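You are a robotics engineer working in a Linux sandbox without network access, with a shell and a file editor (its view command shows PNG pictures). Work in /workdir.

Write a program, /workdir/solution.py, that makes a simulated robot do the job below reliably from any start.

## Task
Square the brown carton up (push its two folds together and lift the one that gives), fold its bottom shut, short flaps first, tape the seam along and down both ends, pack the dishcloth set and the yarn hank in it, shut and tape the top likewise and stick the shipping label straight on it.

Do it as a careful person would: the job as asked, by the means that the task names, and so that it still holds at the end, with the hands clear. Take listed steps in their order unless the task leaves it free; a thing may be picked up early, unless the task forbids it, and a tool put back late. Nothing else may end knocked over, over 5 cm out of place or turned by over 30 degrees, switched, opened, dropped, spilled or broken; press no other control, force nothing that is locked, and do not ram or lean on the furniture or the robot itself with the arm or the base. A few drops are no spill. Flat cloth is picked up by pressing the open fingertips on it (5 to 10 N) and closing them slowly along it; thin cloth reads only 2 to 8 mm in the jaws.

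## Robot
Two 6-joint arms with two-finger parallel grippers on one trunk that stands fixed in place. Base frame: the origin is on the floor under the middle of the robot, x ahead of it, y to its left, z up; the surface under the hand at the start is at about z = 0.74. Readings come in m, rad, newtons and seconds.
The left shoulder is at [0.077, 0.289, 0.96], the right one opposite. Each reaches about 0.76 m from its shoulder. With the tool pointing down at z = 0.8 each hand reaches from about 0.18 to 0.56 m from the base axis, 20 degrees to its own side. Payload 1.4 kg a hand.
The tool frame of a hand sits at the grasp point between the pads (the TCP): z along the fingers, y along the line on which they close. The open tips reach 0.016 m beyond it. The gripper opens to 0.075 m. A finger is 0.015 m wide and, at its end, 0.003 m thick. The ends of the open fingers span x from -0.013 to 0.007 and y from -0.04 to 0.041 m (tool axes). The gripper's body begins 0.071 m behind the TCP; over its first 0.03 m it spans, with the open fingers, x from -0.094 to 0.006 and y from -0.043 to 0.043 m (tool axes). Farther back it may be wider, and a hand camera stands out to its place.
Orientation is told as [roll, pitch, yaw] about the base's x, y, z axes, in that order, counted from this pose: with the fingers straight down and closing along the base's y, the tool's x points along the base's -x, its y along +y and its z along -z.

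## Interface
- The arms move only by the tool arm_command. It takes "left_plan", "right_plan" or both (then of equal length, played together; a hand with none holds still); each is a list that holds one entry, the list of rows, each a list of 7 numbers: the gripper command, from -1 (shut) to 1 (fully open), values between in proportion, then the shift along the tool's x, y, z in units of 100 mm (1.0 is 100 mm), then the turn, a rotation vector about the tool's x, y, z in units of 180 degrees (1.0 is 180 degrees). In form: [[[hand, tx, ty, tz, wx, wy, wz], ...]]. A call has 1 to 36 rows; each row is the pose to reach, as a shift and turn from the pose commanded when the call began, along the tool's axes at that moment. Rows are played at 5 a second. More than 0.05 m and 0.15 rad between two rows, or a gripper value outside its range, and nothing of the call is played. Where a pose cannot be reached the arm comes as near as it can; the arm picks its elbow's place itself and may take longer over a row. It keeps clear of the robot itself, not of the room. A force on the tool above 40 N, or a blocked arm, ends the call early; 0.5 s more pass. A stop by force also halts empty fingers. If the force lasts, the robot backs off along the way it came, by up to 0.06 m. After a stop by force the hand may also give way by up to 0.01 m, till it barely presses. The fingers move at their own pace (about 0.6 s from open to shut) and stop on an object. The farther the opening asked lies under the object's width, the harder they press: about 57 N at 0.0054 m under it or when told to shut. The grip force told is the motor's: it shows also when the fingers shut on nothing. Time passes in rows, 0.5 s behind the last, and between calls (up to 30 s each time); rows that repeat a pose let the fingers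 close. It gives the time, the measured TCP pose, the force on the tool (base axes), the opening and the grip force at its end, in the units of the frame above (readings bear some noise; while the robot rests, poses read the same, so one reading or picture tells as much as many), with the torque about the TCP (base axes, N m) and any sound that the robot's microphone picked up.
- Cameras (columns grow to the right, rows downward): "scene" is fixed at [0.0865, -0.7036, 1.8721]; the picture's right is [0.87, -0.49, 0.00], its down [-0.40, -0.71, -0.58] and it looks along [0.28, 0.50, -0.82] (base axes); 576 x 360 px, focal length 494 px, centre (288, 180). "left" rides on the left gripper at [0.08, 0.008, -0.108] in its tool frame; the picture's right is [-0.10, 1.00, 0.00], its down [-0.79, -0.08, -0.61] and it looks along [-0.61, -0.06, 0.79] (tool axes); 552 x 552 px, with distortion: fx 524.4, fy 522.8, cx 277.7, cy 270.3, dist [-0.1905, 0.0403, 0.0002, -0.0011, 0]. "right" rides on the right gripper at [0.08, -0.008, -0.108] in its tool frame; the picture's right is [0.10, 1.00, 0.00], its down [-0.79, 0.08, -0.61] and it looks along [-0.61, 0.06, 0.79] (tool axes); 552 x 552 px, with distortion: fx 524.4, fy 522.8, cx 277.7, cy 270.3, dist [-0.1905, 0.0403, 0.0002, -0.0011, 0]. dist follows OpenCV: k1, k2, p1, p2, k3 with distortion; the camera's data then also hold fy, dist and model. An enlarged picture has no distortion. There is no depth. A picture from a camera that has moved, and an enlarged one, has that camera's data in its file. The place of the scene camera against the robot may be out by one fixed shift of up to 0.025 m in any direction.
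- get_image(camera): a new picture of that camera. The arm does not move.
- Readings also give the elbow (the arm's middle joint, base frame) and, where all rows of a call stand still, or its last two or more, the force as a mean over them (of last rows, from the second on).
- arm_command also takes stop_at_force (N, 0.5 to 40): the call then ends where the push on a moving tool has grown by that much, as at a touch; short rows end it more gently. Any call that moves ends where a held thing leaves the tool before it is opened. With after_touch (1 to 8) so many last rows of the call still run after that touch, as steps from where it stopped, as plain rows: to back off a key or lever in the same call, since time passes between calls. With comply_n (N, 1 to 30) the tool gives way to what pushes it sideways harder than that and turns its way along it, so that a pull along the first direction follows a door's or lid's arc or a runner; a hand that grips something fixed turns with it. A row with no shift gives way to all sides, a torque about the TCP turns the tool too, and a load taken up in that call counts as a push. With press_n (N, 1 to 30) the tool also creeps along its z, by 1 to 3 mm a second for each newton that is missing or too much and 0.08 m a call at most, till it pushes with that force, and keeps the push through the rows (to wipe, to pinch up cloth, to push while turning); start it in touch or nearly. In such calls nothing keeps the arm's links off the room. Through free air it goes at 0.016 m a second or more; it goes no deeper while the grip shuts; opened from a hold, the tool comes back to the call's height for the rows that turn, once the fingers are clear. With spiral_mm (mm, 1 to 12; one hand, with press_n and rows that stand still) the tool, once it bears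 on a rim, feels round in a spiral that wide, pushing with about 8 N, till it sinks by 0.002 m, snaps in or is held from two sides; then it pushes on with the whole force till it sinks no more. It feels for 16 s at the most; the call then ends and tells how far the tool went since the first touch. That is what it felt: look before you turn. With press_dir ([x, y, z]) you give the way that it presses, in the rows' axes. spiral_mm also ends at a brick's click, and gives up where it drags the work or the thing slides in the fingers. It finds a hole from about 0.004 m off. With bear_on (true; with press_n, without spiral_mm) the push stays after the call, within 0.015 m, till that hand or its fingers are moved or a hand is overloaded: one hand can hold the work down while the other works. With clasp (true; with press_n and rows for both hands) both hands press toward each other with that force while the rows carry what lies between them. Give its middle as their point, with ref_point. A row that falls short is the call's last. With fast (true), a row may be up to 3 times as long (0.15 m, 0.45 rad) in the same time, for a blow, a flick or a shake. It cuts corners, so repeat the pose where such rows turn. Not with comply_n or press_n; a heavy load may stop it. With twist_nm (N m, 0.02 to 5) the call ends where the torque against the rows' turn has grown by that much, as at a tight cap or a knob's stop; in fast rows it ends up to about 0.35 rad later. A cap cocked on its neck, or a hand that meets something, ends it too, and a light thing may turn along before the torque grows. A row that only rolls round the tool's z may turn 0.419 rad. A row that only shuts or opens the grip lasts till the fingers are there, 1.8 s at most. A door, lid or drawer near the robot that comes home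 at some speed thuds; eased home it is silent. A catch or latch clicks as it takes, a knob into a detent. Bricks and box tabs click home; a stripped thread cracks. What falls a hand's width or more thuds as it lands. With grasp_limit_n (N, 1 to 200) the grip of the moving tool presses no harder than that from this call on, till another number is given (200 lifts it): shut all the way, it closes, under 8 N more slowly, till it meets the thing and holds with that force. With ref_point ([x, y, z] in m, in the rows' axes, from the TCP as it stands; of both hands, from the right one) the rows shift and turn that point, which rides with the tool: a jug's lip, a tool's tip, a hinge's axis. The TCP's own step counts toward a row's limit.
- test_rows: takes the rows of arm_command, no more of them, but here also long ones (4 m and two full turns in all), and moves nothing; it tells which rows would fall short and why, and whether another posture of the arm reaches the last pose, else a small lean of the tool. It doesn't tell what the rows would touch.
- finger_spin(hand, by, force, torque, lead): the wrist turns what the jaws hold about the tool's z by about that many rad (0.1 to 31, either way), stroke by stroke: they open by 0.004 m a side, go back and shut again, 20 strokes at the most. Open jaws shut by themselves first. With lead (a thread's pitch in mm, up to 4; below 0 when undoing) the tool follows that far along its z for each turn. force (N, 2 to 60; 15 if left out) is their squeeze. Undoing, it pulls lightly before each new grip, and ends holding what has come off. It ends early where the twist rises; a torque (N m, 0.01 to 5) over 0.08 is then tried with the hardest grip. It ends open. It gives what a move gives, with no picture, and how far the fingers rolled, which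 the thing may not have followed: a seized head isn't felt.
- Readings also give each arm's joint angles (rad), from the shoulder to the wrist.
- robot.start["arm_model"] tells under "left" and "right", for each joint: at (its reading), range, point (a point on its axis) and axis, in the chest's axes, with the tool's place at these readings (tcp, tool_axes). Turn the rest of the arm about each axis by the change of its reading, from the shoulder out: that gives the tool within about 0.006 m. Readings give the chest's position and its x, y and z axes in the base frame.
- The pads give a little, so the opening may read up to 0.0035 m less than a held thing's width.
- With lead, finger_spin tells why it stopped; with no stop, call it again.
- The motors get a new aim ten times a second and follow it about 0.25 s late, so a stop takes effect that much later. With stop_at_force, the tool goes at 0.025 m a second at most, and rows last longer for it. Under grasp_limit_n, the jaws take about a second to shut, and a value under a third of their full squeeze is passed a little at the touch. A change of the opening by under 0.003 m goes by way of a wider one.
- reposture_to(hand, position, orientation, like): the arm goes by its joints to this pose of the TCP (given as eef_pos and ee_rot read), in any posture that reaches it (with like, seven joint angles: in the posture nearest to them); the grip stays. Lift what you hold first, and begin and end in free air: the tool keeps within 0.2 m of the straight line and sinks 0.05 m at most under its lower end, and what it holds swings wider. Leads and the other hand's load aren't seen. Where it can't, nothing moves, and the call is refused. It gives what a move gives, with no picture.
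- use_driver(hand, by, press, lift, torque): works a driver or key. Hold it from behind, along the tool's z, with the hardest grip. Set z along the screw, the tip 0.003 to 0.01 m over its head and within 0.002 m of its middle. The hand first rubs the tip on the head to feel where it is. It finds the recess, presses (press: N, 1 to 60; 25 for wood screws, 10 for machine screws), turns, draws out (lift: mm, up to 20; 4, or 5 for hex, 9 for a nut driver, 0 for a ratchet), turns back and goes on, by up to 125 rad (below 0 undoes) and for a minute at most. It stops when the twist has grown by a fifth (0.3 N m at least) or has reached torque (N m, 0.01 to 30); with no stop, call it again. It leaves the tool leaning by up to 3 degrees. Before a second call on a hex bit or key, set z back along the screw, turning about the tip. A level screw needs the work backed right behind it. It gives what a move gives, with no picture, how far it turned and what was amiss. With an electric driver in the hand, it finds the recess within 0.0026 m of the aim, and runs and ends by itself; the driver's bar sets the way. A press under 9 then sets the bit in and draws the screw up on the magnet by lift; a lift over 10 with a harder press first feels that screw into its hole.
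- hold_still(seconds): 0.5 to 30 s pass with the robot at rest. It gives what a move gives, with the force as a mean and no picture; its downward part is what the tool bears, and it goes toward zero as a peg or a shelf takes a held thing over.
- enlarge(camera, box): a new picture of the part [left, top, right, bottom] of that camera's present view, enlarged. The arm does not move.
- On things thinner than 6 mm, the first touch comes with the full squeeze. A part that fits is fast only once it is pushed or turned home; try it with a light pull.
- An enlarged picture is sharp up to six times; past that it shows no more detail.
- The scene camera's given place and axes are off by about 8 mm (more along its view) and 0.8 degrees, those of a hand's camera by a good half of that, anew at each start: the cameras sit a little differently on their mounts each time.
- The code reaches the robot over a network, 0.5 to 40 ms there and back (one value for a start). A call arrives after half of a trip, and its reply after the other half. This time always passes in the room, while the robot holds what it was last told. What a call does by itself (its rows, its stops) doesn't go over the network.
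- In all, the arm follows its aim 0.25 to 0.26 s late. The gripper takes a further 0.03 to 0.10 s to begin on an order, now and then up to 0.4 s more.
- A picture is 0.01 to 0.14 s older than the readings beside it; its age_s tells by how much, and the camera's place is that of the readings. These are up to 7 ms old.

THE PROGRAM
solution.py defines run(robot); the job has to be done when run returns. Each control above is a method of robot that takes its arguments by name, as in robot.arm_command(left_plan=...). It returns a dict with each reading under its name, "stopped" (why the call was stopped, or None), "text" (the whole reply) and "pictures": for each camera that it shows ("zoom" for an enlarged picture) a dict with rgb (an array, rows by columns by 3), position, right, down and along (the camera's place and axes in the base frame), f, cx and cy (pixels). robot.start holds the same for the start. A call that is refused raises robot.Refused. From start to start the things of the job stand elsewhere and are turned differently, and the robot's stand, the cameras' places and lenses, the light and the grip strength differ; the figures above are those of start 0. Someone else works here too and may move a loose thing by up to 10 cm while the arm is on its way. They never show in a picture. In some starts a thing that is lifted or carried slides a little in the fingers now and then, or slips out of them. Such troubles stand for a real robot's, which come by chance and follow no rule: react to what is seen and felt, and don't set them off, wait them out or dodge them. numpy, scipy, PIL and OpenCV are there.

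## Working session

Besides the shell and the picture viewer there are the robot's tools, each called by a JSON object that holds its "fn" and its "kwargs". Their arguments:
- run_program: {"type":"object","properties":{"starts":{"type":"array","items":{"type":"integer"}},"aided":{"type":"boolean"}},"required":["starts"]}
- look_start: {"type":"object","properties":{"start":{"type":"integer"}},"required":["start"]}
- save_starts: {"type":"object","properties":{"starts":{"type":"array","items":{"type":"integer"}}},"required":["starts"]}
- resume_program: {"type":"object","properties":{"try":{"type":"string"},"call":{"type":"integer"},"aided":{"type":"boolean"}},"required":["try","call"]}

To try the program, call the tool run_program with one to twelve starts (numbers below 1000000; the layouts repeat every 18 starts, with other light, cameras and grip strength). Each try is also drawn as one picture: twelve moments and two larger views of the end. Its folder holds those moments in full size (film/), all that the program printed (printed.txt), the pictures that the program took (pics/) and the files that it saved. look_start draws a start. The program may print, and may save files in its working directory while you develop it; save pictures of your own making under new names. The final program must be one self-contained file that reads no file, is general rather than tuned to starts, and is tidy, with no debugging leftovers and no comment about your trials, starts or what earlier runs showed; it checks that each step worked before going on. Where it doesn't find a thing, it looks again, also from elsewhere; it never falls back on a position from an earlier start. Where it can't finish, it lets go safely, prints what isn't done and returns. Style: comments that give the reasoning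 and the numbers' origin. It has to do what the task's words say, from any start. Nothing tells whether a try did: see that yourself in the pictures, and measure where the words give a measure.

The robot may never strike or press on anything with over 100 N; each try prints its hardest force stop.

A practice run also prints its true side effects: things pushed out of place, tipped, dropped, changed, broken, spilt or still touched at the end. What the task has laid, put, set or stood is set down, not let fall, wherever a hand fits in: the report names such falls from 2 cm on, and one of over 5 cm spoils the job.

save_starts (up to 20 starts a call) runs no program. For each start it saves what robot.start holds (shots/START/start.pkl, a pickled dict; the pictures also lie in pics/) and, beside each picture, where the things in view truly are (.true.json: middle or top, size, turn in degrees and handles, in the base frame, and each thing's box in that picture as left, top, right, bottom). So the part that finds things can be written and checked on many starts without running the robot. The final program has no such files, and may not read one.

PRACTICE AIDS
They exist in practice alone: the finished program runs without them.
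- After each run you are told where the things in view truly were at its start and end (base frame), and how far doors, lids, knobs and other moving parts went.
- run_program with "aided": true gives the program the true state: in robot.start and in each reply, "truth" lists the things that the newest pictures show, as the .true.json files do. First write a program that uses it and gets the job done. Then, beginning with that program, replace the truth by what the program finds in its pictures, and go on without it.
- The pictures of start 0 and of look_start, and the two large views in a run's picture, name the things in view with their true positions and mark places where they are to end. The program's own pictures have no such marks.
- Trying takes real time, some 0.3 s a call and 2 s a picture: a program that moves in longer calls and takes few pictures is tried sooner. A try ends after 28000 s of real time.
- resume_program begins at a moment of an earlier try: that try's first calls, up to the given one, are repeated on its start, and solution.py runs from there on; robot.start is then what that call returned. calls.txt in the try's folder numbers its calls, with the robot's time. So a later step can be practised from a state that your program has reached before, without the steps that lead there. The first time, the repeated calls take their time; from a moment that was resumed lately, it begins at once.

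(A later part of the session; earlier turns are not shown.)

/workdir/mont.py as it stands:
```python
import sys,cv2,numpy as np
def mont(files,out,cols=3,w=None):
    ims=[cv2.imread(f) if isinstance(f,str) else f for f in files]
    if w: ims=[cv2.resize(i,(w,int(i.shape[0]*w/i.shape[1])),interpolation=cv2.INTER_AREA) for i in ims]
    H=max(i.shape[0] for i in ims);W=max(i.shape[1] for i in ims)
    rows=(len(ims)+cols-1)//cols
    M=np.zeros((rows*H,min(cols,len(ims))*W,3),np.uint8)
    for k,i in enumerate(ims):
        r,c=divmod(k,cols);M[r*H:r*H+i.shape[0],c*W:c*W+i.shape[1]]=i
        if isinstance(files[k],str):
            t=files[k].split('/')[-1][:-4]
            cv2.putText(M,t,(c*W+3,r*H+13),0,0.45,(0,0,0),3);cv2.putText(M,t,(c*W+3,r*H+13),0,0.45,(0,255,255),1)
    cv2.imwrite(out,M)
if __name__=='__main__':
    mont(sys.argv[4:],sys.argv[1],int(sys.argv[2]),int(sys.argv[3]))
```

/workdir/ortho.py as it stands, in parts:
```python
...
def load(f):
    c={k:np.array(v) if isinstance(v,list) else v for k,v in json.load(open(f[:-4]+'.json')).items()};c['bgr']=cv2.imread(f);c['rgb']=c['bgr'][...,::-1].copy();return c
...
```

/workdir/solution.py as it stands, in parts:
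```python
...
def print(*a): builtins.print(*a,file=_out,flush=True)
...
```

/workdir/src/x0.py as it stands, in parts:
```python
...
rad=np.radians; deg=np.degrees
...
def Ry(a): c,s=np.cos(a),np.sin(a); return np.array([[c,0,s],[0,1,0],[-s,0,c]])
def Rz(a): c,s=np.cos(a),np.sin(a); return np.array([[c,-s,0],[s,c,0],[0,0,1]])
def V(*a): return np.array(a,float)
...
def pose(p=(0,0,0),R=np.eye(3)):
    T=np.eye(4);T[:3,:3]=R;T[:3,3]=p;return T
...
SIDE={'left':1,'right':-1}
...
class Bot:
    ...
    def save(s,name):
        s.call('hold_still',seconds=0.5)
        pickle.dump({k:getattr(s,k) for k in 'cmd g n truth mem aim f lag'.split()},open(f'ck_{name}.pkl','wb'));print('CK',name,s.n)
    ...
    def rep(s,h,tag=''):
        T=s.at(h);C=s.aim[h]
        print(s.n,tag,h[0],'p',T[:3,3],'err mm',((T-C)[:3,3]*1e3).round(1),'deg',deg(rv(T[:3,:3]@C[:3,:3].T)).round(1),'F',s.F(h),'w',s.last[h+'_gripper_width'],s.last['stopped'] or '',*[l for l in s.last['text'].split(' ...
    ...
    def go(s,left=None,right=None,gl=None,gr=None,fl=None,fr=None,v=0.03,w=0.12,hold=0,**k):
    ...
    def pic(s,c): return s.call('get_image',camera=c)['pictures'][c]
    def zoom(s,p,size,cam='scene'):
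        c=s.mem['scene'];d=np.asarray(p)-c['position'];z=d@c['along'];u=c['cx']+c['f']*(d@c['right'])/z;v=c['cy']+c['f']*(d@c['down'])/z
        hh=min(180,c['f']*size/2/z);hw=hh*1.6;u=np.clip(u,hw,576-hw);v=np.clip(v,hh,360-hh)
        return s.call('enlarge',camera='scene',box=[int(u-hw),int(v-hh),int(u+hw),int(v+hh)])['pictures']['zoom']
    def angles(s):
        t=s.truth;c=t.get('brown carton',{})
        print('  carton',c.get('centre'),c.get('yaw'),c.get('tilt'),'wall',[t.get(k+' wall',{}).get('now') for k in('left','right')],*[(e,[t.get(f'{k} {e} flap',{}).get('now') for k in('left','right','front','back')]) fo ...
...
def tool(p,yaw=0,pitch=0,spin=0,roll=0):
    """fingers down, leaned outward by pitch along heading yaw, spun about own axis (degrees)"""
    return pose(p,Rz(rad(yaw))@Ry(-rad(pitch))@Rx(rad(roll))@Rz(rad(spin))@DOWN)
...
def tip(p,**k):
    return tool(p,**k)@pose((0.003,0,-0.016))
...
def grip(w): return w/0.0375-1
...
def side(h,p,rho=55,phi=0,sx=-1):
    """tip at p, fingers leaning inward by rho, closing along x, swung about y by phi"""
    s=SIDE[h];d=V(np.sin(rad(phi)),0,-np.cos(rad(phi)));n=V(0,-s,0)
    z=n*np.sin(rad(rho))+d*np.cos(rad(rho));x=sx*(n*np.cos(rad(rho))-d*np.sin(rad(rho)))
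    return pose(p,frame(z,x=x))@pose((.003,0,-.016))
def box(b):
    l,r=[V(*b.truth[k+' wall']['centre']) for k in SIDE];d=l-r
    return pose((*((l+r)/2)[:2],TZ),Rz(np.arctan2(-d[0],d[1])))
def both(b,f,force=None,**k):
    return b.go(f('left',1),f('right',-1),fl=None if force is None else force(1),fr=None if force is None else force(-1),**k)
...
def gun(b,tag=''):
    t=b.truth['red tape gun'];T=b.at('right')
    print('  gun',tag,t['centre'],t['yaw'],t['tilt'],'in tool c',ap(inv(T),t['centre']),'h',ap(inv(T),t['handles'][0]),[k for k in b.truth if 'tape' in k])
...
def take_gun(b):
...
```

```bash
cd /workdir && cat xb.py dry.py pr.sh last.sh && cat exp/e9.py && cat exp/e10.py
```

```text
import sys,base64
src=open('src/x0.py').read()
if len(sys.argv)>2: src+="STATE=pickle.loads(__import__('base64').b64decode(%r))\n"%base64.b64encode(open(sys.argv[2],'rb').read())
src+="import builtins\n_out=open('out.txt','w')\ndef print(*a): builtins.print(*a,file=_out,flush=True)\n"
src+="MAIN0=%d\n"%(src.count("\n")+1)+open(sys.argv[1]).read()
src+="\ndef run(robot):\n    b=begin(robot)\n    try: main(b)\n    finally: b.end()\n"
open('solution.py','w').write(src)
"""dry run of an exploration build: ideal arms, frozen truth"""
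import os,sys,pickle,json
src=open('/workdir/solution.py').read();os.makedirs('/tmp/dry',exist_ok=True);os.chdir('/tmp/dry')
G={};exec(src,G);globals().update({k:G[k] for k in 'np pose rm Rot DOWN SIDE tool'.split()})
class Fake:
    class Refused(Exception): pass
    def __init__(s):
        st=G['STATE'];s.T=dict(st['cmd']) if st else {h:tool((.33,.15*k,.97)) for h,k in SIDE.items()}
        s.start=s.r()
        if not st:
            n=sys.argv[1];s.start['pictures']=pickle.load(open(f'/workdir/shots/{n}/start.pkl','rb'))['pictures']
            d=json.load(open(f'/workdir/shots/{n}/pics/000_scene.true.json'));s.start['truth']=d if isinstance(d,list) else d.get('things',d)
    def r(s):
        d={'stopped':None,'text':'','pictures':{k:None for k in('left','right','scene','zoom')}}
        for h,T in s.T.items(): d.update({h+'_eef_pos':T[:3,3],h+'_ee_rot':Rot.from_matrix(T[:3,:3]@DOWN).as_euler('xyz'),h+'_force':[0,0,0],h+'_gripper_width':0})
        return d
    def arm_command(s,**k):
        for h in SIDE:
            if h+'_plan' in k: w=np.array(k[h+'_plan'][0][-1]);s.T[h]=s.T[h]@pose(w[1:4]/10,rm(w[4:]*np.pi))
        return s.r()
    def __getattr__(s,n): return lambda **k:s.r()
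G['run'](Fake())
L=open('out.txt').read().split('\n')
print('\n'.join(l for l in L if 'WARN' in l or 'unreach' in l) or 'dry ok')
#!/bin/bash
R=${RUN:-$(ls -d runs/* | sort -V | tail -1)}
cat $R/out.txt
#!/bin/bash
# montage of pictures of the latest run: last.sh cols width [pattern]
R=${RUN:-$(ls -d runs/* | sort -V | tail -1)}
python3 mont.py v/a.png ${1:-3} ${2:-0} $(ls $R/pics/*.png | grep -v '/000_' | grep -E "${3:-.}" | sort -V)
def main(b):
    b.zoom((.47,.2,.8),0.5)
    C=box(b);D=pose((.40,.04,TZ))
    b.go(right=[sh(b.aim['right'],V(-.03,-.04,0))])
    tumble(b,C,pose((.44,.05,TZ)),.0768,0,0,sxs=(1,))
    tumble(b,box(b),D,.0768,.1255,sxs=(1,))
    both(b,lambda h,s:D@side(h,(0,s*.2,.23),40,20,1))
    both(b,lambda h,s:D@tip((0,s*.2,.23),pitch=20,roll=-40*s))
    both(b,lambda h,s:D@side(h,(0,s*.17,.23),50,10))
    b.zoom((.4,.04,.85),0.4);b.angles();b.pic('left');b.pic('right')
    b.save('inv')
    C=box(b);print(C)
    def short(h,s,a,r=.055): a=rad(a);return C@side(h,(0,s*(.113-r*np.sin(a)),.1725+.003+r*np.cos(a)),45)
    both(b,lambda h,s:short(h,s,-15))
    for a in (20,45,70,90,110,125):
        both(b,lambda h,s:short(h,s,a),v=.008);b.rep('left',a);b.angles()
    b.call('hold_still',seconds=3);b.angles()
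    both(b,lambda h,s:[short(h,s,a) for a in(100,70,40)]+[sh(short(h,s,0),V(0,0,.04))],v=.015);b.angles()
    b.zoom((.4,.04,.85),0.4);b.angles()
    b.save('sh')
def main(b):
    b.zoom((.4,.04,.85),0.5)
    C=box(b);print(C);H=.178
    A=lambda z,x=-.02:C@pose((x,.06,H+z),Rz(rad(-15)))@side('left',(0,-.12,0),42,5,1)
    def pinch(h,e,a,out=0,rho=62): return C@pose((e*.0755,0,H),Ry(-e*rad(a)))@side(h,(0.001*e,SIDE[h]*(.08+out),.048),rho,0,1)
    P=lambda a,out=0:pinch('right',1,a,out,58)
    both(b,lambda h,s:[C@tip((0,s*.2,.25),pitch=25,roll=-45*s),C@side(h,(0,s*.18,.25),55,20,1)],gl=-1,gr=grip(.05))
    b.go([A(.09,0),A(.06)],[P(4,.07),P(4,.05)])
    b.go(A(-.008),P(4),v=.01,hold=1);b.angles()
    b.go(gr=-1,hold=3)
    b.go(right=[P(20),P(45)],fr=(0,0,-3),v=.008)
    b.go([A(.04,-.025),A(.09,-.025)],[P(62),P(88)],fr=(0,0,-5),v=.012);b.angles()
    b.go(left=[C@side('left',(0,.18,.28),45,20,1),tip((.35,.3,1.0),pitch=25,roll=-30)],hold=10)
    b.go(right=P(52),v=.01);b.go(gr=grip(.025),hold=2);b.go(right=P(52,.06),v=.012);b.angles()
    C=box(b);D=pose((.40,.02,TZ),Rz(rad(-90)))
    N=lambda t,a,up=0,z=0:blend(C,D,t)@pose((-.0755,0,H+z),Ry(rad(a)))@side('right',(0,0,.05+up),38,0,-1)
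    b.go(right=[C@tip((0,-.18,.28),pitch=30,roll=45),N(0,0,.05)],gr=grip(.05));b.go(right=N(0,0),v=.01);b.go(gr=-1,hold=3);b.rep('right')
    b.go(right=[N(t,0,0,.003) for t in np.linspace(0,1,7)],v=.015);b.angles()
    for a in (25,50,62,72):
        b.go(right=N(1,a),fr=(0,0,-5),v=.008);b.rep('right',a);b.angles()
    b.go(right=N(1,72),fr=(0,0,-5),hold=30);b.zoom((.4,.04,.85),0.4)
    b.go(right=N(1,45),v=.01);b.go(gr=grip(.02),hold=2);b.go(right=[N(1,43,.045),N(1,35,.08)],v=.012);b.angles()
    b.go(right=tip((.35,-.2,1.02),pitch=20,roll=20,spin=40))
    b.zoom((.4,.04,.85),0.4);b.angles()
    b.save('lo')
    C=box(b)
    L=lambda z,x=0:C@side('right',(x,-.05,H+z),35,0)
    b.go(L(.09,-.005),gl=1)
    for z,f in ((.05,3),(.02,10),(0,18)):
        b.go(left=L(z,-z/10),v=.006,fl=(0,0,-f));b.rep('left');b.angles()
    b.go(gl=grip(.045),hold=2);b.go(fl=(0,0,-14))
    b.zoom((.4,.04,.85),0.4);b.angles();b.pic('left')
    take_gun(b)
    b.go(right=[tool((.42,-.28,1.05),pitch=45,spin=90),tool((.48,-.25,1.13),pitch=90,spin=0),tool((.55,-.12,1.13),yaw=70,pitch=90)],fr=(0,0,5))
    b.zoom((.4,-.1,.85),0.6);b.angles()
    b.save('held')
```

View /workdir/start0/pics/000_scene.png

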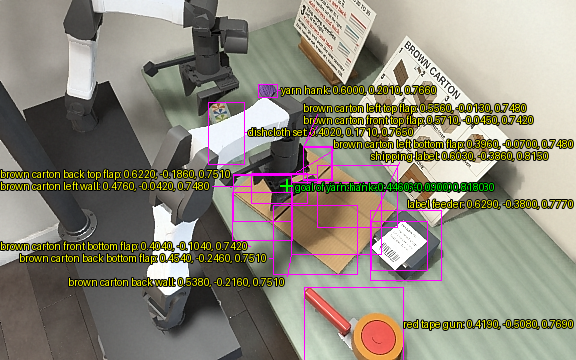

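```bash
cd /workdir && ls runs runs/028_start4 runs/028_start4/pics runs/022_start4/pics && cat runs/028_start4/out.txt && cat shots/4/pics/000_scene.true.json | python3 -c "
import json,sys
d=json.load(sys.stdin)
for t in (d if isinstance(d,list) else d.get('things',d)): print(t)"
```

```text
runs:
002_start5
003_start4
004_start4
005_start5
006_start5
007_start10
008_start10
009_start10
010_start4
011_start4
012_start4
013_start4
014_start4
015_start4
016_start4
017_start4
018_start4
019_start4
020_start4
021_start4
022_start4
023_start4
024_start4
025_start4
026_start4
027_start4
028_start4

runs/022_start4/pics:
051_zoom.json
051_zoom.png
074_zoom.json
074_zoom.png
075_left.json
075_left.png
076_right.json
076_right.png
089_zoom.json
089_zoom.png

runs/028_start4:
calls.txt
ck_held.pkl
ck_lo.pkl
film
film.png
log.pkl
out.txt
pics
printed.txt
solution.py

runs/028_start4/pics:
093_zoom.json
093_zoom.png
119_zoom.json
119_zoom.png
124_zoom.json
124_zoom.png
133_zoom.json
133_zoom.png
134_left.json
134_left.png
142_zoom.json
142_zoom.png
[[ 0.9964  0.0849  0.      0.4035]
 [-0.0849  0.9964  0.      0.0425]
 [ 0.      0.      1.      0.74  ]
 [ 0.      0.      0.      1.    ]]
WARN unreachable call 73 line [9] right [0.21 0.45 1.79 0.42 0.64 2.07] -0.01
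  carton [0.325, 0.048, 0.866] -94.0 90 wall [87.6, 87.6] ('bottom', [98.6, 86.6, -2.4, 0.0]) ('top', [1.2, -0.0, 0.7, 1.2])
WARN unreachable call 74 line [10] right [0.21 0.45 1.79 0.42 0.64 2.07] -0.01
WARN unreachable call 75 line [11] right [0.21 0.41 1.87 0.3  0.67 2.06] 0.0
WARN unreachable call 76 line [12] right [ 0.3   0.64  2.54 -1.59  0.95  1.59] -0.05
  carton [0.32, 0.052, 0.871] -94.0 87 wall [87.4, 87.4] ('bottom', [88.5, 89.4, -1.3, 78.2]) ('top', [1.2, -0.0, -1.5, 0.8])
  carton [0.32, 0.052, 0.866] -95.0 90 wall [87.4, 87.4] ('bottom', [83.8, 88.6, -1.3, 43.7]) ('top', [1.2, -0.0, 1.0, 1.1])
83  r p [0.319  0.0363 0.9761] err mm [-1.2 -0.4 -2.7] deg [-0.5 -0.1  0.3] F [1.3 0.4 1.5] w 0.0026 
  carton [0.403, 0.097, 0.872] 180.0 90 wall [87.4, 87.4] ('bottom', [83.7, 88.6, -0.7, 43.5]) ('top', [1.2, -0.0, 0.9, 1.1])
85 25 r p [0.3865 0.0688 0.972 ] err mm [-1.3 -1.  -1.1] deg [-0.2  0.1  0. ] F [1.7 1.5 6. ] w 0.0026 
  carton [0.404, 0.094, 0.871] 178.0 90 wall [89.2, 89.2] ('bottom', [84.7, 86.6, 24.1, 38.1]) ('top', [1.2, -0.0, 1.2, 1.1])
86 50 r p [0.3881 0.0443 0.9756] err mm [ 0.3 -4.7 18.5] deg [-1.  -1.6 -0.1] F [-0.9 -2.4 19.3] w 0.003 
  carton [0.407, 0.093, 0.889] 178.0 98 wall [89.5, 89.5] ('bottom', [86.1, 86.3, 38.4, 39.6]) ('top', [1.2, -0.0, 1.2, -13.2])
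87 62 r p [0.3986 0.0428 0.9811] err mm [10.8  0.9 34.6] deg [ 3.8 -3.5 -1. ] F [-0.3 -6.4 20.2] w 0.003 
  carton [0.414, 0.117, 0.916] -179.0 116 wall [88.0, 88.0] ('bottom', [88.0, 88.2, 38.1, 42.4]) ('top', [1.2, -0.0, 1.2, -62.7])
88 72 r p [0.3997 0.0388 0.9753] err mm [11.9  1.1 38.5] deg [ 5.9 -3.2 -1.2] F [ 0.4 -4.6 13.3] w 0.003 
  carton [0.414, 0.127, 0.929] -179.0 129 wall [88.0, 88.0] ('bottom', [88.1, 88.3, 38.2, 42.3]) ('top', [1.2, -0.0, 1.2, -86.9])
  carton [0.39, 0.16, 0.866] -174.0 92 wall [89.3, 89.3] ('bottom', [85.5, 86.9, 19.5, 42.3]) ('top', [-0.1, -1.3, 1.5, -49.0])
  carton [0.39, 0.16, 0.866] -174.0 92 wall [89.3, 89.3] ('bottom', [85.5, 86.9, 19.5, 42.3]) ('top', [-0.1, -1.3, 1.5, -49.0])
CK lo 96
98  l p [0.3362 0.0749 0.9902] err mm [ 1.5 -8.  10.8] deg [-1.9 -2.1 -0.3] F [-2.7 -3.4  9.6] w 0.0749 
  carton [0.392, 0.175, 0.866] -175.0 90 wall [89.9, 89.9] ('bottom', [86.4, 86.3, 44.0, 42.2]) ('top', [-0.1, -1.3, 9.1, -48.9])
99  l p [0.3318 0.0742 0.9376] err mm [ -3.2  -5.7 -11.8] deg [-0.1  0.6 -0.7] F [ 0.4 -0.1  5.2] w 0.0749 
  carton [0.39, 0.197, 0.866] -178.0 92 wall [89.5, 89.5] ('bottom', [89.6, 89.5, 87.6, 42.2]) ('top', [-0.1, -1.3, 1.3, -48.4])
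100  l p [0.3093 0.0903 0.8939] err mm [-25.9  12.4 -35.5] deg [ 4.3  7.2 -1.1] F [-0.1 -3.8  6.1] w 0.0749 
  carton [0.375, 0.219, 0.875] -180.0 100 wall [89.6, 89.6] ('bottom', [86.6, 115.4, 42.4, 49.4]) ('top', [-0.1, -1.3, 2.2, -62.1])
  carton [0.369, 0.239, 0.877] -179.0 104 wall [89.9, 89.9] ('bottom', [86.1, 108.5, 42.0, 41.7]) ('top', [-0.0, -1.3, 1.2, -75.0])
107  r p [ 0.3703 -0.2378  0.7589] err mm [-1.2 -0.5 -1.1] deg [-0.3  0.1  0.4] F [-0.3 -0.1  0.1] w 0.0218 
  gun  [0.397, -0.284, 0.769] -80.0 0 in tool c [ 0.0503 -0.0179 -0.0099] h [-0.0434 -0.0005 -0.0103] ['red tape gun']
  carton [0.369, 0.24, 0.877] -179.0 103 wall [89.9, 89.9] ('bottom', [86.1, 108.3, 42.0, 41.5]) ('top', [-0.0, -1.3, 1.2, -74.6])
CK held 111
{'name': 'brown carton', 'centre': [0.463, 0.165, 0.742], 'size': [0.22, 0.101, 0.004], 'yaw': -90.0, 'tilt': 0, 'foot_top_z': [0.74, 0.743]}
{'name': 'dishcloth set', 'centre': [0.412, 0.483, 0.765], 'size': [0.19, 0.055, 0.05], 'yaw': -130.0, 'tilt': 0, 'foot_top_z': [0.74, 0.79], 'box': [211, 249, 264, 278]}
{'name': 'brown carton inside', 'top': [0.418, 0.165, 0.818], 'size': [0.208, 0.138], 'yaw': -90.0}
{'name': 'yarn hank', 'centre': [0.565, 0.487, 0.766], 'size': [0.188, 0.052, 0.052], 'yaw': -111.0, 'tilt': 0, 'foot_top_z': [0.74, 0.792], 'box': [184, 225, 225, 260]}
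{'name': 'shipping label', 'centre': [0.588, -0.26, 0.815], 'size': [0.076, 0.114, 0.0], 'yaw': -90.0, 'tilt': 0, 'foot_top_z': [0.814, 0.816], 'box': [279, 68, 311, 96]}
{'name': 'brown carton back bottom flap', 'centre': [0.374, 0.015, 0.751], 'handles': [[0.344, -0.021, 0.751]], 'moves': 'turns', 'axis': [0.0, -1.0, 0.0], 'pivot': [0.412, 0.015, 0.751], 'now': 0.0, 'shut_open': [90.0, 0.0], 'box': [285, 141, 316, 192]}
{'name': 'brown carton left bottom flap', 'centre': [0.378, 0.2, 0.748], 'handles': [[0.348, 0.176, 0.749]], 'moves': 'turns', 'axis': [0.0, -1.0, 0.03], 'pivot': [0.416, 0.2, 0.748], 'now': 0.0, 'shut_open': [90.0, 0.0], 'box': [269, 184, 299, 219]}
{'name': 'brown carton front bottom flap', 'centre': [0.374, 0.165, 0.742], 'handles': [[0.344, 0.201, 0.742]], 'moves': 'turns', 'axis': [0.0, 1.0, 0.0], 'pivot': [0.412, 0.165, 0.742], 'now': 0.0, 'shut_open': [90.0, 0.0], 'box': [284, 184, 301, 219]}
{'name': 'brown carton left wall', 'centre': [0.463, 0.2, 0.748], 'moves': 'turns', 'axis': [-1.0, 0.0, 0.0], 'pivot': [0.463, 0.125, 0.749], 'now': 2.0, 'shut_open': [90.0, 0.0], 'box': [246, 172, 284, 209]}
{'name': 'brown carton back wall', 'centre': [0.463, 0.015, 0.751], 'moves': 'turns', 'axis': [-1.0, 0.0, 0.0], 'pivot': [0.463, -0.095, 0.749], 'now': 178.0, 'shut_open': [90.0, 0.0], 'box': [264, 128, 311, 184]}
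{'name': 'brown carton left top flap', 'centre': [0.548, 0.2, 0.748], 'handles': [[0.578, 0.2, 0.748]], 'moves': 'turns', 'axis': [0.0, 1.0, -0.03], 'pivot': [0.51, 0.2, 0.748], 'now': 0.0, 'shut_open': [90.0, 0.0], 'box': [231, 164, 264, 202]}
{'name': 'brown carton front top flap', 'centre': [0.552, 0.165, 0.742], 'handles': [[0.582, 0.165, 0.742]], 'moves': 'turns', 'axis': [0.0, -1.0, 0.0], 'pivot': [0.514, 0.165, 0.742], 'now': 0.0, 'shut_open': [90.0, 0.0], 'box': [230, 163, 264, 193]}
{'name': 'brown carton back top flap', 'centre': [0.552, 0.015, 0.751], 'handles': [[0.582, 0.015, 0.751]], 'moves': 'turns', 'axis': [0.0, 1.0, 0.0], 'pivot': [0.514, 0.015, 0.751], 'now': 0.0, 'shut_open': [90.0, 0.0], 'box': [249, 121, 290, 171]}
{'name': 'red tape gun', 'centre': [0.397, -0.284, 0.769], 'size': [0.307, 0.125, 0.058], 'yaw': -80.0, 'tilt': 0, 'foot_top_z': [0.74, 0.798], 'handles': [[0.364, -0.195, 0.769]], 'box': [323, 73, 362, 130]}
```

View /workdir/runs/028_start4/film.png

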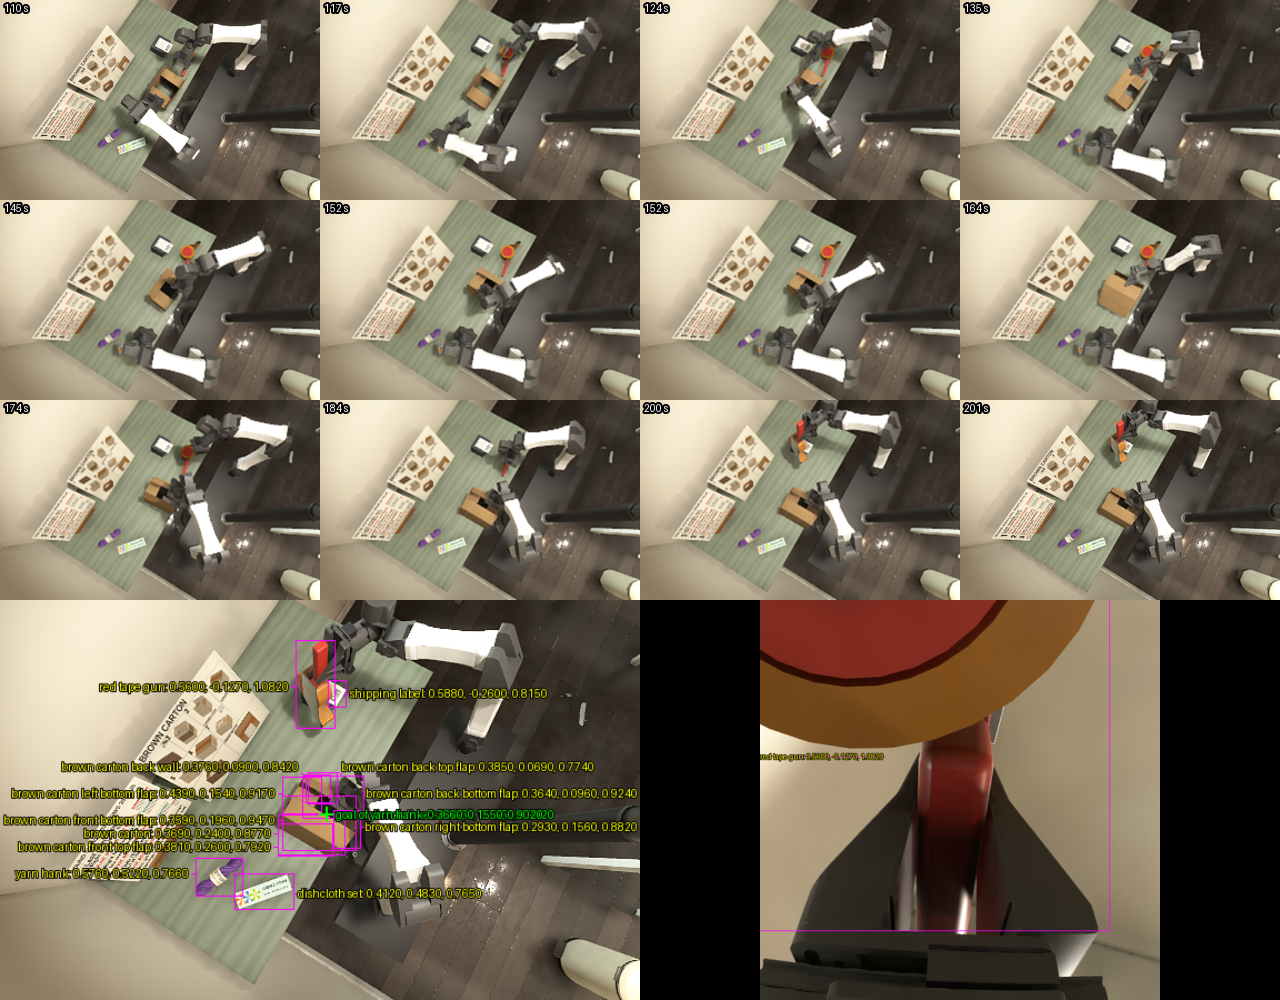

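```bash
cd /workdir && ls -la v pics | head -80; cat exp/e8.py; cat exp/e5.py
```

```text
pics:
total 8
drwxr-xr-x 2 agent agent 4096 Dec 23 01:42 .
drwxr-xr-x 9 agent agent 4096 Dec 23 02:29 ..

v:
total 7176
drwxr-xr-x 2 agent agent    4096 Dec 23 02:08 .
drwxr-xr-x 9 agent agent    4096 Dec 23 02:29 ..
-rw-r--r-- 1 agent agent  929646 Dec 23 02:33 a.png
-rw-r--r-- 1 agent agent  395941 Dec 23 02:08 b.png
-rw-r--r-- 1 agent agent 3047628 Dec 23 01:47 m0.png
-rw-r--r-- 1 agent agent 2957326 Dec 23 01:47 m1.png
def main(b):
    C=pose((.463,.169,TZ));Rc=C[:3,:3];g=.05
    L=lambda y,z,r=50:C@tip((0,y,z),roll=-r)
    R=lambda y,z,r=0:reach('right',C@tip((0,y,z),roll=r))
    def arc(a): a=rad(a);return R(-.11-.15*np.cos(a)-.004,.15*np.sin(a)-.005)
    def hook(a,up=0,out=0): a=rad(a);return reach('right',C@tip((0,-.115-.15*np.cos(a)-out,.15*np.sin(a)+.007-.025+up),roll=30)@pose((0,g/2,0)))
    b.zoom(C[:3,3]+V(0,0,.07),0.4)
    b.go(right=[arc(a) for a in np.linspace(90,25,6)],v=.012);b.angles()
    b.go(right=[sh(arc(25),V(0,-.02,0)),hook(30,.07,.02)]);b.go(gr=grip(g))
    b.go(right=hook(30,0,.015),v=.012,fr=(0,0,-1));b.angles()
    for a in (35,50,70,90,100,112):
        b.go(right=hook(a),v=.01,fr=Rc@(0,3,-1 if a<95 else -6));b.rep('right',(a,wall(b)))
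    b.go(left=L(.19,.04,55));b.angles();b.go(left=L(.30,.13,45));b.angles()
    for a in (120,130,140,148):
        b.go(right=hook(a),v=.01,fr=Rc@(0,0,-4));b.rep('right',(a,wall(b)));b.angles()
    b.zoom(C[:3,3]+V(0,0,.07),0.4)
    b.go(right=[hook(a,.005) for a in np.linspace(148,88,7)],v=.012);b.angles()
    b.go(right=hook(88,.06,.03));b.angles()
    b.zoom(C[:3,3]+V(0,0,.07),0.4);b.call('hold_still',seconds=5);b.angles()
    b.save('ov')
def gun(b,tag=''):
    t=b.truth['red tape gun'];T=b.at('right')
    print('  gun',tag,t['centre'],t['yaw'],t['tilt'],t['foot_top_z'],'in tool c',ap(inv(T),t['centre']),'h',ap(inv(T),t['handles'][0]),[k for k in b.truth if 'tape' in k])
def main(b):
    t=b.truth['red tape gun'];yaw=t['yaw'];u=V(np.cos(rad(yaw)),np.sin(rad(yaw)),0)
    p=V(*t['handles'][0])+u*0.04
    G=lambda z:tip((p[0],p[1],TZ+z),spin=yaw+180)
    b.go(tool((.35,.25,.95)),G(.12),gr=0.5,gl=-1)
    b.go(right=G(0.004),v=.012,hold=2);b.rep('right');b.pic('right')
    b.go(gr=-1,hold=4);b.rep('right');gun(b)
    b.go(right=G(.12),v=.012);b.rep('right');b.zoom((.4,-.3,.85),.4);gun(b)
    # roller frame in tool
    b.mem['roller']=pose((0.192,0.0335,-0.009))
    N=lambda x,y,z,a=0:tool((x,y,TZ+z),pitch=90,spin=a)@inv(b.mem['roller'])
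    b.go(right=tool((.45,-.2,1.05),pitch=45,spin=90));b.rep('right');gun(b)
    b.go(right=N(.47,-.06,.08));b.rep('right');b.zoom((.47,-.05,.85),.4);gun(b)
    b.go(left=tip((.46,.22,TZ+.03),roll=-25));b.go(left=tip((.46,.22,TZ+.008),roll=-25),fl=(0,0,-15),v=.01)
    b.save('g')
    b.go(right=N(.47,-.06,.025),v=.008,fr=(0,0,-8),hold=3);b.rep('right');gun(b)
    for y in (-.03,0,.03,.06,.09):
        b.go(right=N(.47,y,.025),v=.008,fr=(0,3,-8));b.rep('right');gun(b);b.angles()
    b.zoom((.47,0.02,.78),.3);b.pic('right');b.pic('left')
    b.save('h');print(b.last['text'])
    b.go(right=N(.47,.1,.08),v=.008,fr=(0,3,0));b.rep('right');gun(b);b.angles()
    b.zoom((.47,0.02,.78),.3)
```

```bash
cd /workdir && cat > exp/e11.py <<'EOF'
def main(b):
    b.zoom((.4,.04,.85),0.5)
    C=box(b);print(C);H=.178;g=.055
    A=lambda z,x=-.02:C@pose((x,.06,H+z),Rz(rad(-15)))@side('left',(0,-.12,0),42,5,1)
    def pinch(h,e,a,out=0,rho=62): return C@pose((e*.0755,0,H),Ry(-e*rad(a)))@side(h,(0.001*e,SIDE[h]*(.08+out),.048),rho,0,1)
    P=lambda a,out=0:pinch('right',1,a,out,58)
    def N(a,up=0,y=0):
        r=.058-.01*a/90;return C@side('left',(-.0785+r*np.sin(rad(a))+g/2,y,H+.002+r*np.cos(rad(a))+up),38,0,1)
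    both(b,lambda h,s:[C@tip((0,s*.2,.25),pitch=25,roll=-45*s),C@side(h,(0,s*.18,.25),55,20,1)],gl=-1,gr=grip(.05))
    b.go([A(.09,0),A(.06)],[P(4,.07),P(4,.05)])
    b.go(A(-.008),P(4),v=.01,hold=1);b.angles()
    b.go(gr=-1,hold=3)
    b.go(right=[P(20),P(45)],fr=(0,0,-3),v=.008)
    b.go([A(.04,-.025),A(.095,-.025)],[P(58),P(72)],fr=(0,0,-4),v=.012);b.angles()
    b.go(left=N(-12,.04),gl=grip(g));b.go(left=N(-12),v=.012);b.angles()
    for a in (5,25,45,65,80):
        b.go(N(a),P(72),fl=C[:3,:3]@V(np.cos(rad(a)),0,-np.sin(rad(a)))*5,fr=C[:3,:3]@V(-5*np.cos(rad(a)),0,-4),v=.008);b.rep('left',a);b.rep('right');b.angles()
    b.zoom((.4,.04,.85),0.4)
    b.go(gr=grip(.012),fr=(0,0,0),hold=2);b.angles();b.go(right=P(72,.06),v=.012);b.angles()
    b.go(N(90),fl=(0,0,-12),v=.008);b.rep('left');b.angles()
    b.go(right=[P(45,.1),tip((.35,-.2,1.02),pitch=20,roll=20,spin=40)])
    b.zoom((.4,.04,.85),0.4);b.angles();b.pic('left')
    b.save('lo')
    take_gun(b)
    b.go(right=[tool((.42,-.28,1.05),pitch=45,spin=90),tool((.45,-.2,1.13),pitch=90,spin=0)],fr=(0,0,5))
    b.zoom((.4,-.1,.85),0.6);b.angles();gun(b)
    b.save('held')
EOF
python3 xb.py exp/e11.py runs/022_start4/ck_sh.pkl && python3 dry.py
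```

```text
WARN unreachable call 73 line [11] right [0.21 0.45 1.79 0.42 0.64 2.07] -0.01
WARN unreachable call 74 line [12] right [0.21 0.45 1.79 0.42 0.64 2.07] -0.01
WARN unreachable call 75 line [13] right [0.21 0.41 1.87 0.3  0.67 2.06] 0.0
```

{"fn": "resume_program", "kwargs": {"try": "022_start4", "call": 69, "aided": true}}

```text
start 4: the program ran to its end; ended at 164 s after 29 calls; force stops 0; side effects: parcel front bottom is still touched; tape gun is still touched; parcel back bottom is still touched; picture: runs/029_start4/film.png
truly, at the start (base frame, m): brown carton middle [0.463, 0.165, 0.742], turned -90.0 degrees; dishcloth set middle [0.412, 0.483, 0.765], turned -130.0 degrees; brown carton inside top [0.418, 0.165, 0.818], turned -90.0 degrees; yarn hank middle [0.565, 0.487, 0.766], turned -111.0 degrees; shipping label middle [0.588, -0.26, 0.815], turned -90.0 degrees; brown carton back bottom flap middle [0.374, 0.015, 0.751], turned to 0.0 degrees (shut 90.0, open 0.0); brown carton left bottom flap middle [0.378, 0.2, 0.748], turned to 0.0 degrees (shut 90.0, open 0.0); brown carton front bottom flap middle [0.374, 0.165, 0.742], turned to 0.0 degrees (shut 90.0, open 0.0); brown carton left wall middle [0.463, 0.2, 0.748], turned to 2.0 degrees (shut 90.0, open 0.0); brown carton back wall middle [0.463, 0.015, 0.751], turned to 178.0 degrees (shut 90.0, open 0.0); brown carton left top flap middle [0.548, 0.2, 0.748], turned to 0.0 degrees (shut 90.0, open 0.0); brown carton front top flap middle [0.552, 0.165, 0.742], turned to 0.0 degrees (shut 90.0, open 0.0); brown carton back top flap middle [0.552, 0.015, 0.751], turned to 0.0 degrees (shut 90.0, open 0.0); red tape gun middle [0.397, -0.284, 0.769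], turned -80.0 degrees
truly, at the end (base frame, m): brown carton middle [0.348, 0.043, 0.865], turned -96.0 degrees; dishcloth set middle [0.412, 0.483, 0.765], turned -130.0 degrees; yarn hank middle [0.576, 0.522, 0.766], turned -112.0 degrees; shipping label middle [0.588, -0.26, 0.815], turned -90.0 degrees; brown carton front bottom flap middle [0.361, 0.042, 0.952], turned to 19.5 degrees (shut 90.0, open 0.0); red tape gun middle [0.439, -0.216, 1.082], turned 25.0 degrees; brown carton back bottom flap middle [0.468, 0.026, 0.935], turned to 59.3 degrees (shut 90.0, open 0.0); brown carton left bottom flap middle [0.431, 0.106, 0.914], turned to 87.2 degrees (shut 90.0, open 0.0); brown carton right bottom flap middle [0.418, -0.041, 0.913], turned to 88.8 degrees (shut 90.0, open 0.0); brown carton left wall middle [0.436, 0.144, 0.865], turned to 87.9 degrees (shut 90.0, open 0.0); brown carton back wall middle [0.501, 0.022, 0.865], turned to 92.1 degrees (shut 90.0, open 0.0); brown carton right wall middle [0.413, -0.079, 0.865], turned to 87.9 degrees (shut 90.0, open 0.0); brown carton front top flap middle [0.341, 0.044, 0.777], turned to -11.2 degrees (shut 90.0, open 0.0); brown carton back top flap middle [0.492, 0.023, 0.777], turned to 12.2 degrees (shut 90.0, open 0.0); label feeder middle [0.614, -0.26, 0.777], turned -90.0 degrees
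truly, parts that move: brown carton back bottom flap turns from 90 (shut) to 0 (open) degrees: 0 at the start, 0 to 71.8 on the way, 59.3 at the end; brown carton left bottom flap turns from 90 (shut) to 0 (open) degrees: 0 at the start, 0 to 99.6 on the way, 87.2 at the end; brown carton front bottom flap turns from 90 (shut) to 0 (open) degrees: 0 at the start, -2.3 to 19.5 on the way, 19.5 at the end; brown carton left wall turns from 90 (shut) to 0 (open) degrees: 2 at the start, 2 to 89.7 on the way, 87.9 at the end; brown carton back wall turns from 90 (shut) to 0 (open) degrees: 178 at the start, 90.3 to 178 on the way, 92.1 at the end; brown carton left top flap turns from 90 (shut) to 0 (open) degrees: 0 at the start, 0 to 1.2 on the way, 1.2 at the end; brown carton front top flap turns from 90 (shut) to 0 (open) degrees: 0 at the start, -11.2 to 1.7 on the way, -11.2 at the end; brown carton back top flap turns from 90 (shut) to 0 (open) degrees: 0 at the start, 0 to 12.2 on the way, 12.2 at the end
```

```bash
cd /workdir && ./pr.sh | cut -c1-170 && ./last.sh 3 500
```

```text
[[ 0.9964  0.0849  0.      0.4035]
 [-0.0849  0.9964  0.      0.0425]
 [ 0.      0.      1.      0.74  ]
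 [ 0.      0.      0.      1.    ]]
WARN unreachable call 73 line [11] right [0.21 0.45 1.79 0.42 0.64 2.07] -0.01
  carton [0.325, 0.048, 0.866] -94.0 90 wall [87.6, 87.6] ('bottom', [98.9, 87.0, -2.3, 0.0]) ('top', [1.2, -0.0, 0.9, 1.2])
WARN unreachable call 74 line [12] right [0.21 0.45 1.79 0.42 0.64 2.07] -0.01
WARN unreachable call 75 line [13] right [0.21 0.41 1.87 0.3  0.67 2.06] 0.0
  carton [0.322, 0.049, 0.867] -96.0 90 wall [88.3, 88.3] ('bottom', [87.8, 89.0, -1.3, 69.6]) ('top', [1.2, -0.0, 1.4, 1.0])
  carton [0.322, 0.049, 0.867] -96.0 90 wall [88.3, 88.3] ('bottom', [87.8, 89.0, -1.3, 69.8]) ('top', [1.2, -0.0, 1.4, 1.0])
79 5 l p [0.358  0.0563 0.9875] err mm [-0.3  2.4 -4.2] deg [0.9 0.6 0.7] F [-4.3 -0.2 -0.8] w 0.0548 
79  r p [ 0.4137 -0.0504  0.9314] err mm [-1.6  0.4 -5.8] deg [-0.3  0.6 -0.3] F [ 4.2 -0.7  5.1] w 0.0026 
  carton [0.321, 0.049, 0.867] -96.0 90 wall [88.2, 88.2] ('bottom', [87.9, 89.1, 8.6, 71.1]) ('top', [1.2, -0.0, 1.7, 0.7])
80 25 l p [0.3673 0.0559 0.9845] err mm [-9.3  3.6 -0. ] deg [ 0.5  2.7 -0.1] F [-9.   0.5  3. ] w 0.0551 
80  r p [ 0.416  -0.0516  0.931 ] err mm [ 0.7 -0.8 -6.2] deg [-0.5  0.5 -1.1] F [3.8 1.1 4.3] w 0.0026 
  carton [0.325, 0.05, 0.867] -97.0 90 wall [88.4, 88.4] ('bottom', [88.0, 89.0, 13.1, 71.4]) ('top', [1.2, -0.0, 0.1, 1.8])
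81 45 l p [0.3731 0.0532 0.9738] err mm [-17.6   2.1   1.9] deg [-0.1  4.7 -0.2] F [-9.4  3.   6.1] w 0.0551 
81  r p [ 0.4201 -0.0536  0.9308] err mm [ 4.8 -2.8 -6.4] deg [-0.7  0.1 -2.6] F [4.4 1.  1.9] w 0.0026 
  carton [0.332, 0.049, 0.866] -98.0 90 wall [88.7, 88.7] ('bottom', [88.1, 88.9, 13.9, 71.8]) ('top', [1.2, -0.0, -2.5, 3.4])
82 65 l p [0.3751 0.0521 0.9702] err mm [-24.1   1.7  14.3] deg [-0.5  5.4 -1.1] F [-7.2  3.2 13.4] w 0.0554 
82  r p [ 0.4207 -0.054   0.9304] err mm [ 5.4 -3.2 -6.8] deg [-0.7  0.1 -2.7] F [4.  1.5 2.6] w 0.0026 
  carton [0.332, 0.049, 0.866] -98.0 90 wall [88.7, 88.7] ('bottom', [88.1, 88.9, 16.3, 71.8]) ('top', [1.2, -0.0, -2.7, 3.6])
83 80 l p [0.3755 0.0521 0.9696] err mm [-26.    1.9  26.6] deg [-0.6  5.1 -1.3] F [-4.3  3.2 22. ] w 0.0554 
83  r p [ 0.4211 -0.0542  0.9304] err mm [ 5.8 -3.4 -6.8] deg [-0.8 -0.  -2.9] F [2.6 1.  1.7] w 0.0026 
  carton [0.332, 0.049, 0.866] -98.0 90 wall [88.7, 88.7] ('bottom', [88.1, 88.9, 17.0, 71.8]) ('top', [1.2, -0.0, -2.8, 3.6])
  carton [0.333, 0.049, 0.866] -98.0 90 wall [88.4, 88.4] ('bottom', [87.5, 88.8, 17.5, 65.5]) ('top', [1.2, -0.0, -3.2, 4.0])
  carton [0.344, 0.044, 0.866] -96.0 90 wall [88.0, 87.9] ('bottom', [86.9, 88.8, 18.6, 60.0]) ('top', [1.2, -0.0, -8.5, 10.1])
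87  l p [0.3875 0.0496 0.9636] err mm [-13.6  -0.6  29.1] deg [-1.8  2.1 -1.3] F [-1.6  3.2 28.8] w 0.0554 
  carton [0.346, 0.044, 0.865] -96.0 90 wall [88.0, 87.9] ('bottom', [87.0, 88.8, 18.6, 59.4]) ('top', [1.2, -0.0, -9.9, 11.5])
  carton [0.347, 0.044, 0.865] -96.0 90 wall [87.9, 87.9] ('bottom', [87.0, 88.8, 18.8, 59.4]) ('top', [1.2, -0.0, -10.2, 11.6])
CK lo 91
94  r p [ 0.3701 -0.2373  0.7591] err mm [-1.4  0.  -0.9] deg [-0.3  0.1  0.4] F [1.3 0.8 2.9] w 0.0218 
  gun  [0.397, -0.284, 0.769] -80.0 0 in tool c [ 0.0508 -0.018  -0.0097] h [-0.0428 -0.0006 -0.0101] ['red tape gun']
  carton [0.348, 0.043, 0.865] -96.0 90 wall [87.9, 87.9] ('bottom', [87.2, 88.8, 19.5, 59.3]) ('top', [1.2, -0.0, -11.1, 12.2])
  gun  [0.439, -0.216, 1.082] 24.0 92 in tool c [ 0.0489 -0.0169 -0.0098] h [-0.0449 -0.001  -0.0144] ['red tape gun']
CK held 98
```

View /workdir/v/a.png

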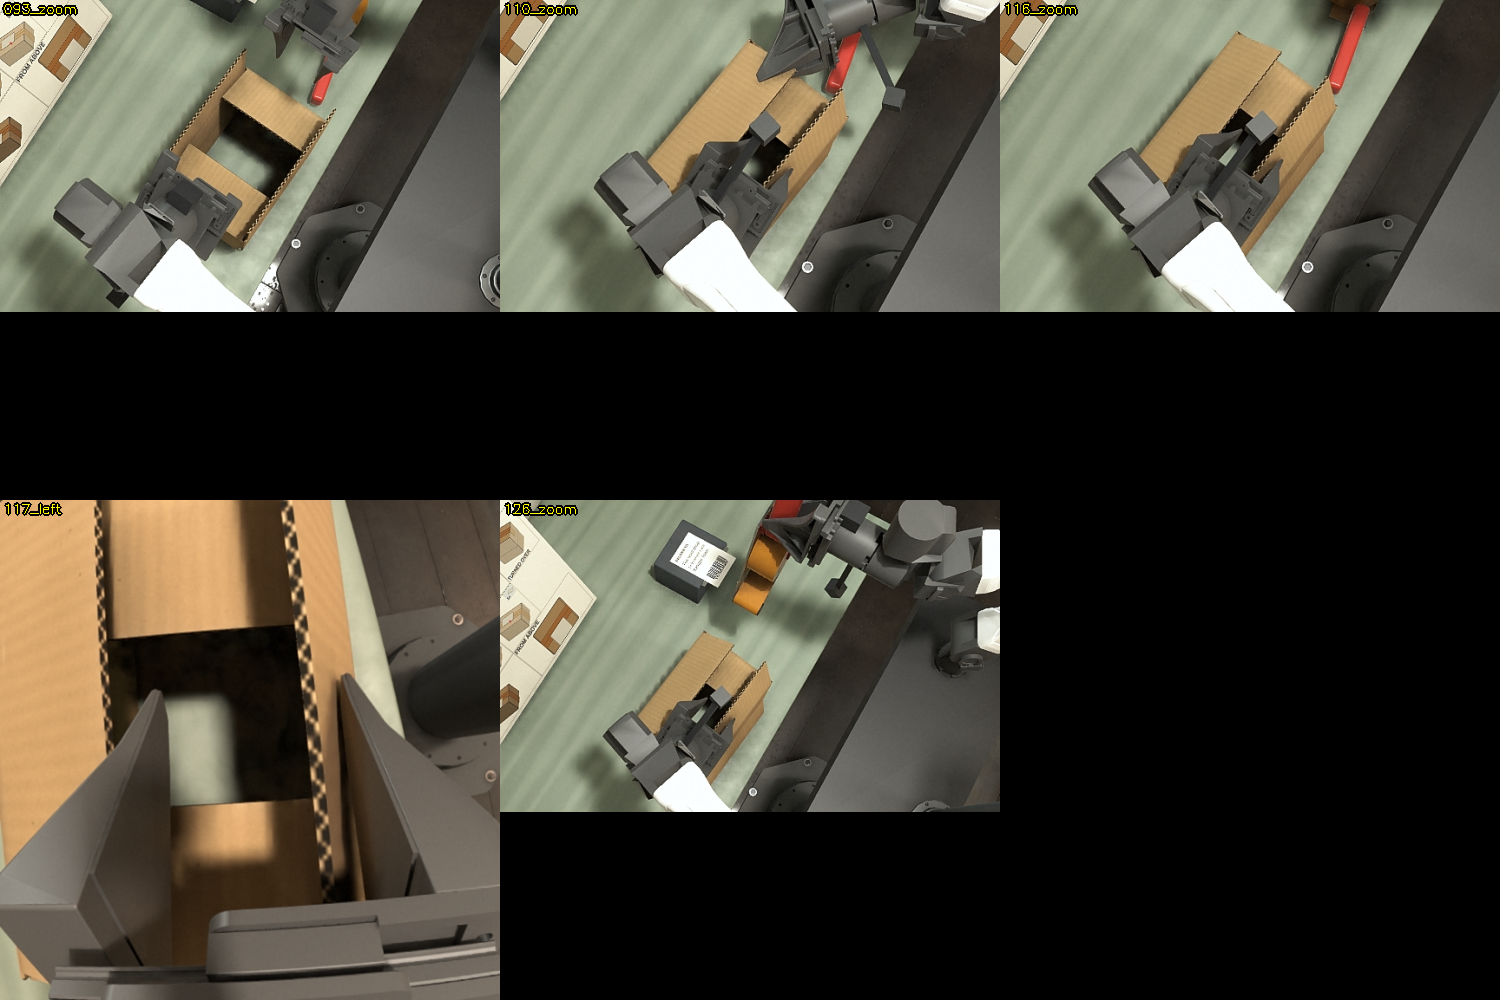

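```bash
cd /workdir && python3 - <<'EOF'
s=open('exp/e11.py').read()
s=s.replace("return C@side('left',(-.0785+r*np.sin(rad(a))+g/2,y,H+.002+r*np.cos(rad(a))+up),38,0,1)","return C@side('left',(-.0785+r*np.sin(rad(a)),y,H+.002+r*np.cos(rad(a))+up),18,np.interp(a,(0,65),(15,0)),1)@pose((0,-g/2,0))")
s=s.replace("P=lambda a,out=0:pinch('right',1,a,out,58)","P=lambda a,out=0:pinch('right',1,a,out,61)")
open('exp/e11.py','w').write(s)
exec(open('src/x0.py').read())
print(side('left',(0,0,0),18,0,1))
EOF
python3 xb.py exp/e11.py runs/022_start4/ck_sh.pkl && python3 dry.py
```

```text
[[ 0.     -1.      0.      0.    ]
 [-0.9511  0.     -0.309   0.0021]
 [ 0.309   0.     -0.9511  0.0161]
 [ 0.      0.      0.      1.    ]]
WARN unreachable call 73 line [11] right [0.2  0.46 1.82 0.34 0.59 2.09] -0.03
WARN unreachable call 74 line [12] right [0.2  0.46 1.82 0.34 0.59 2.09] -0.03
WARN unreachable call 75 line [13] right [0.2  0.42 1.9  0.23 0.62 2.08] -0.02
```

```bash
cd /workdir && sed -i "s/a,out,61)/a,out,57)/" exp/e11.py && python3 xb.py exp/e11.py runs/022_start4/ck_sh.pkl && python3 dry.py
```

```text
WARN unreachable call 73 line [11] right [0.21 0.45 1.78 0.44 0.66 2.06] -0.0
WARN unreachable call 74 line [12] right [0.21 0.45 1.78 0.44 0.66 2.06] -0.0
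WARN unreachable call 75 line [13] right [0.22 0.4  1.86 0.32 0.68 2.05] 0.01
```

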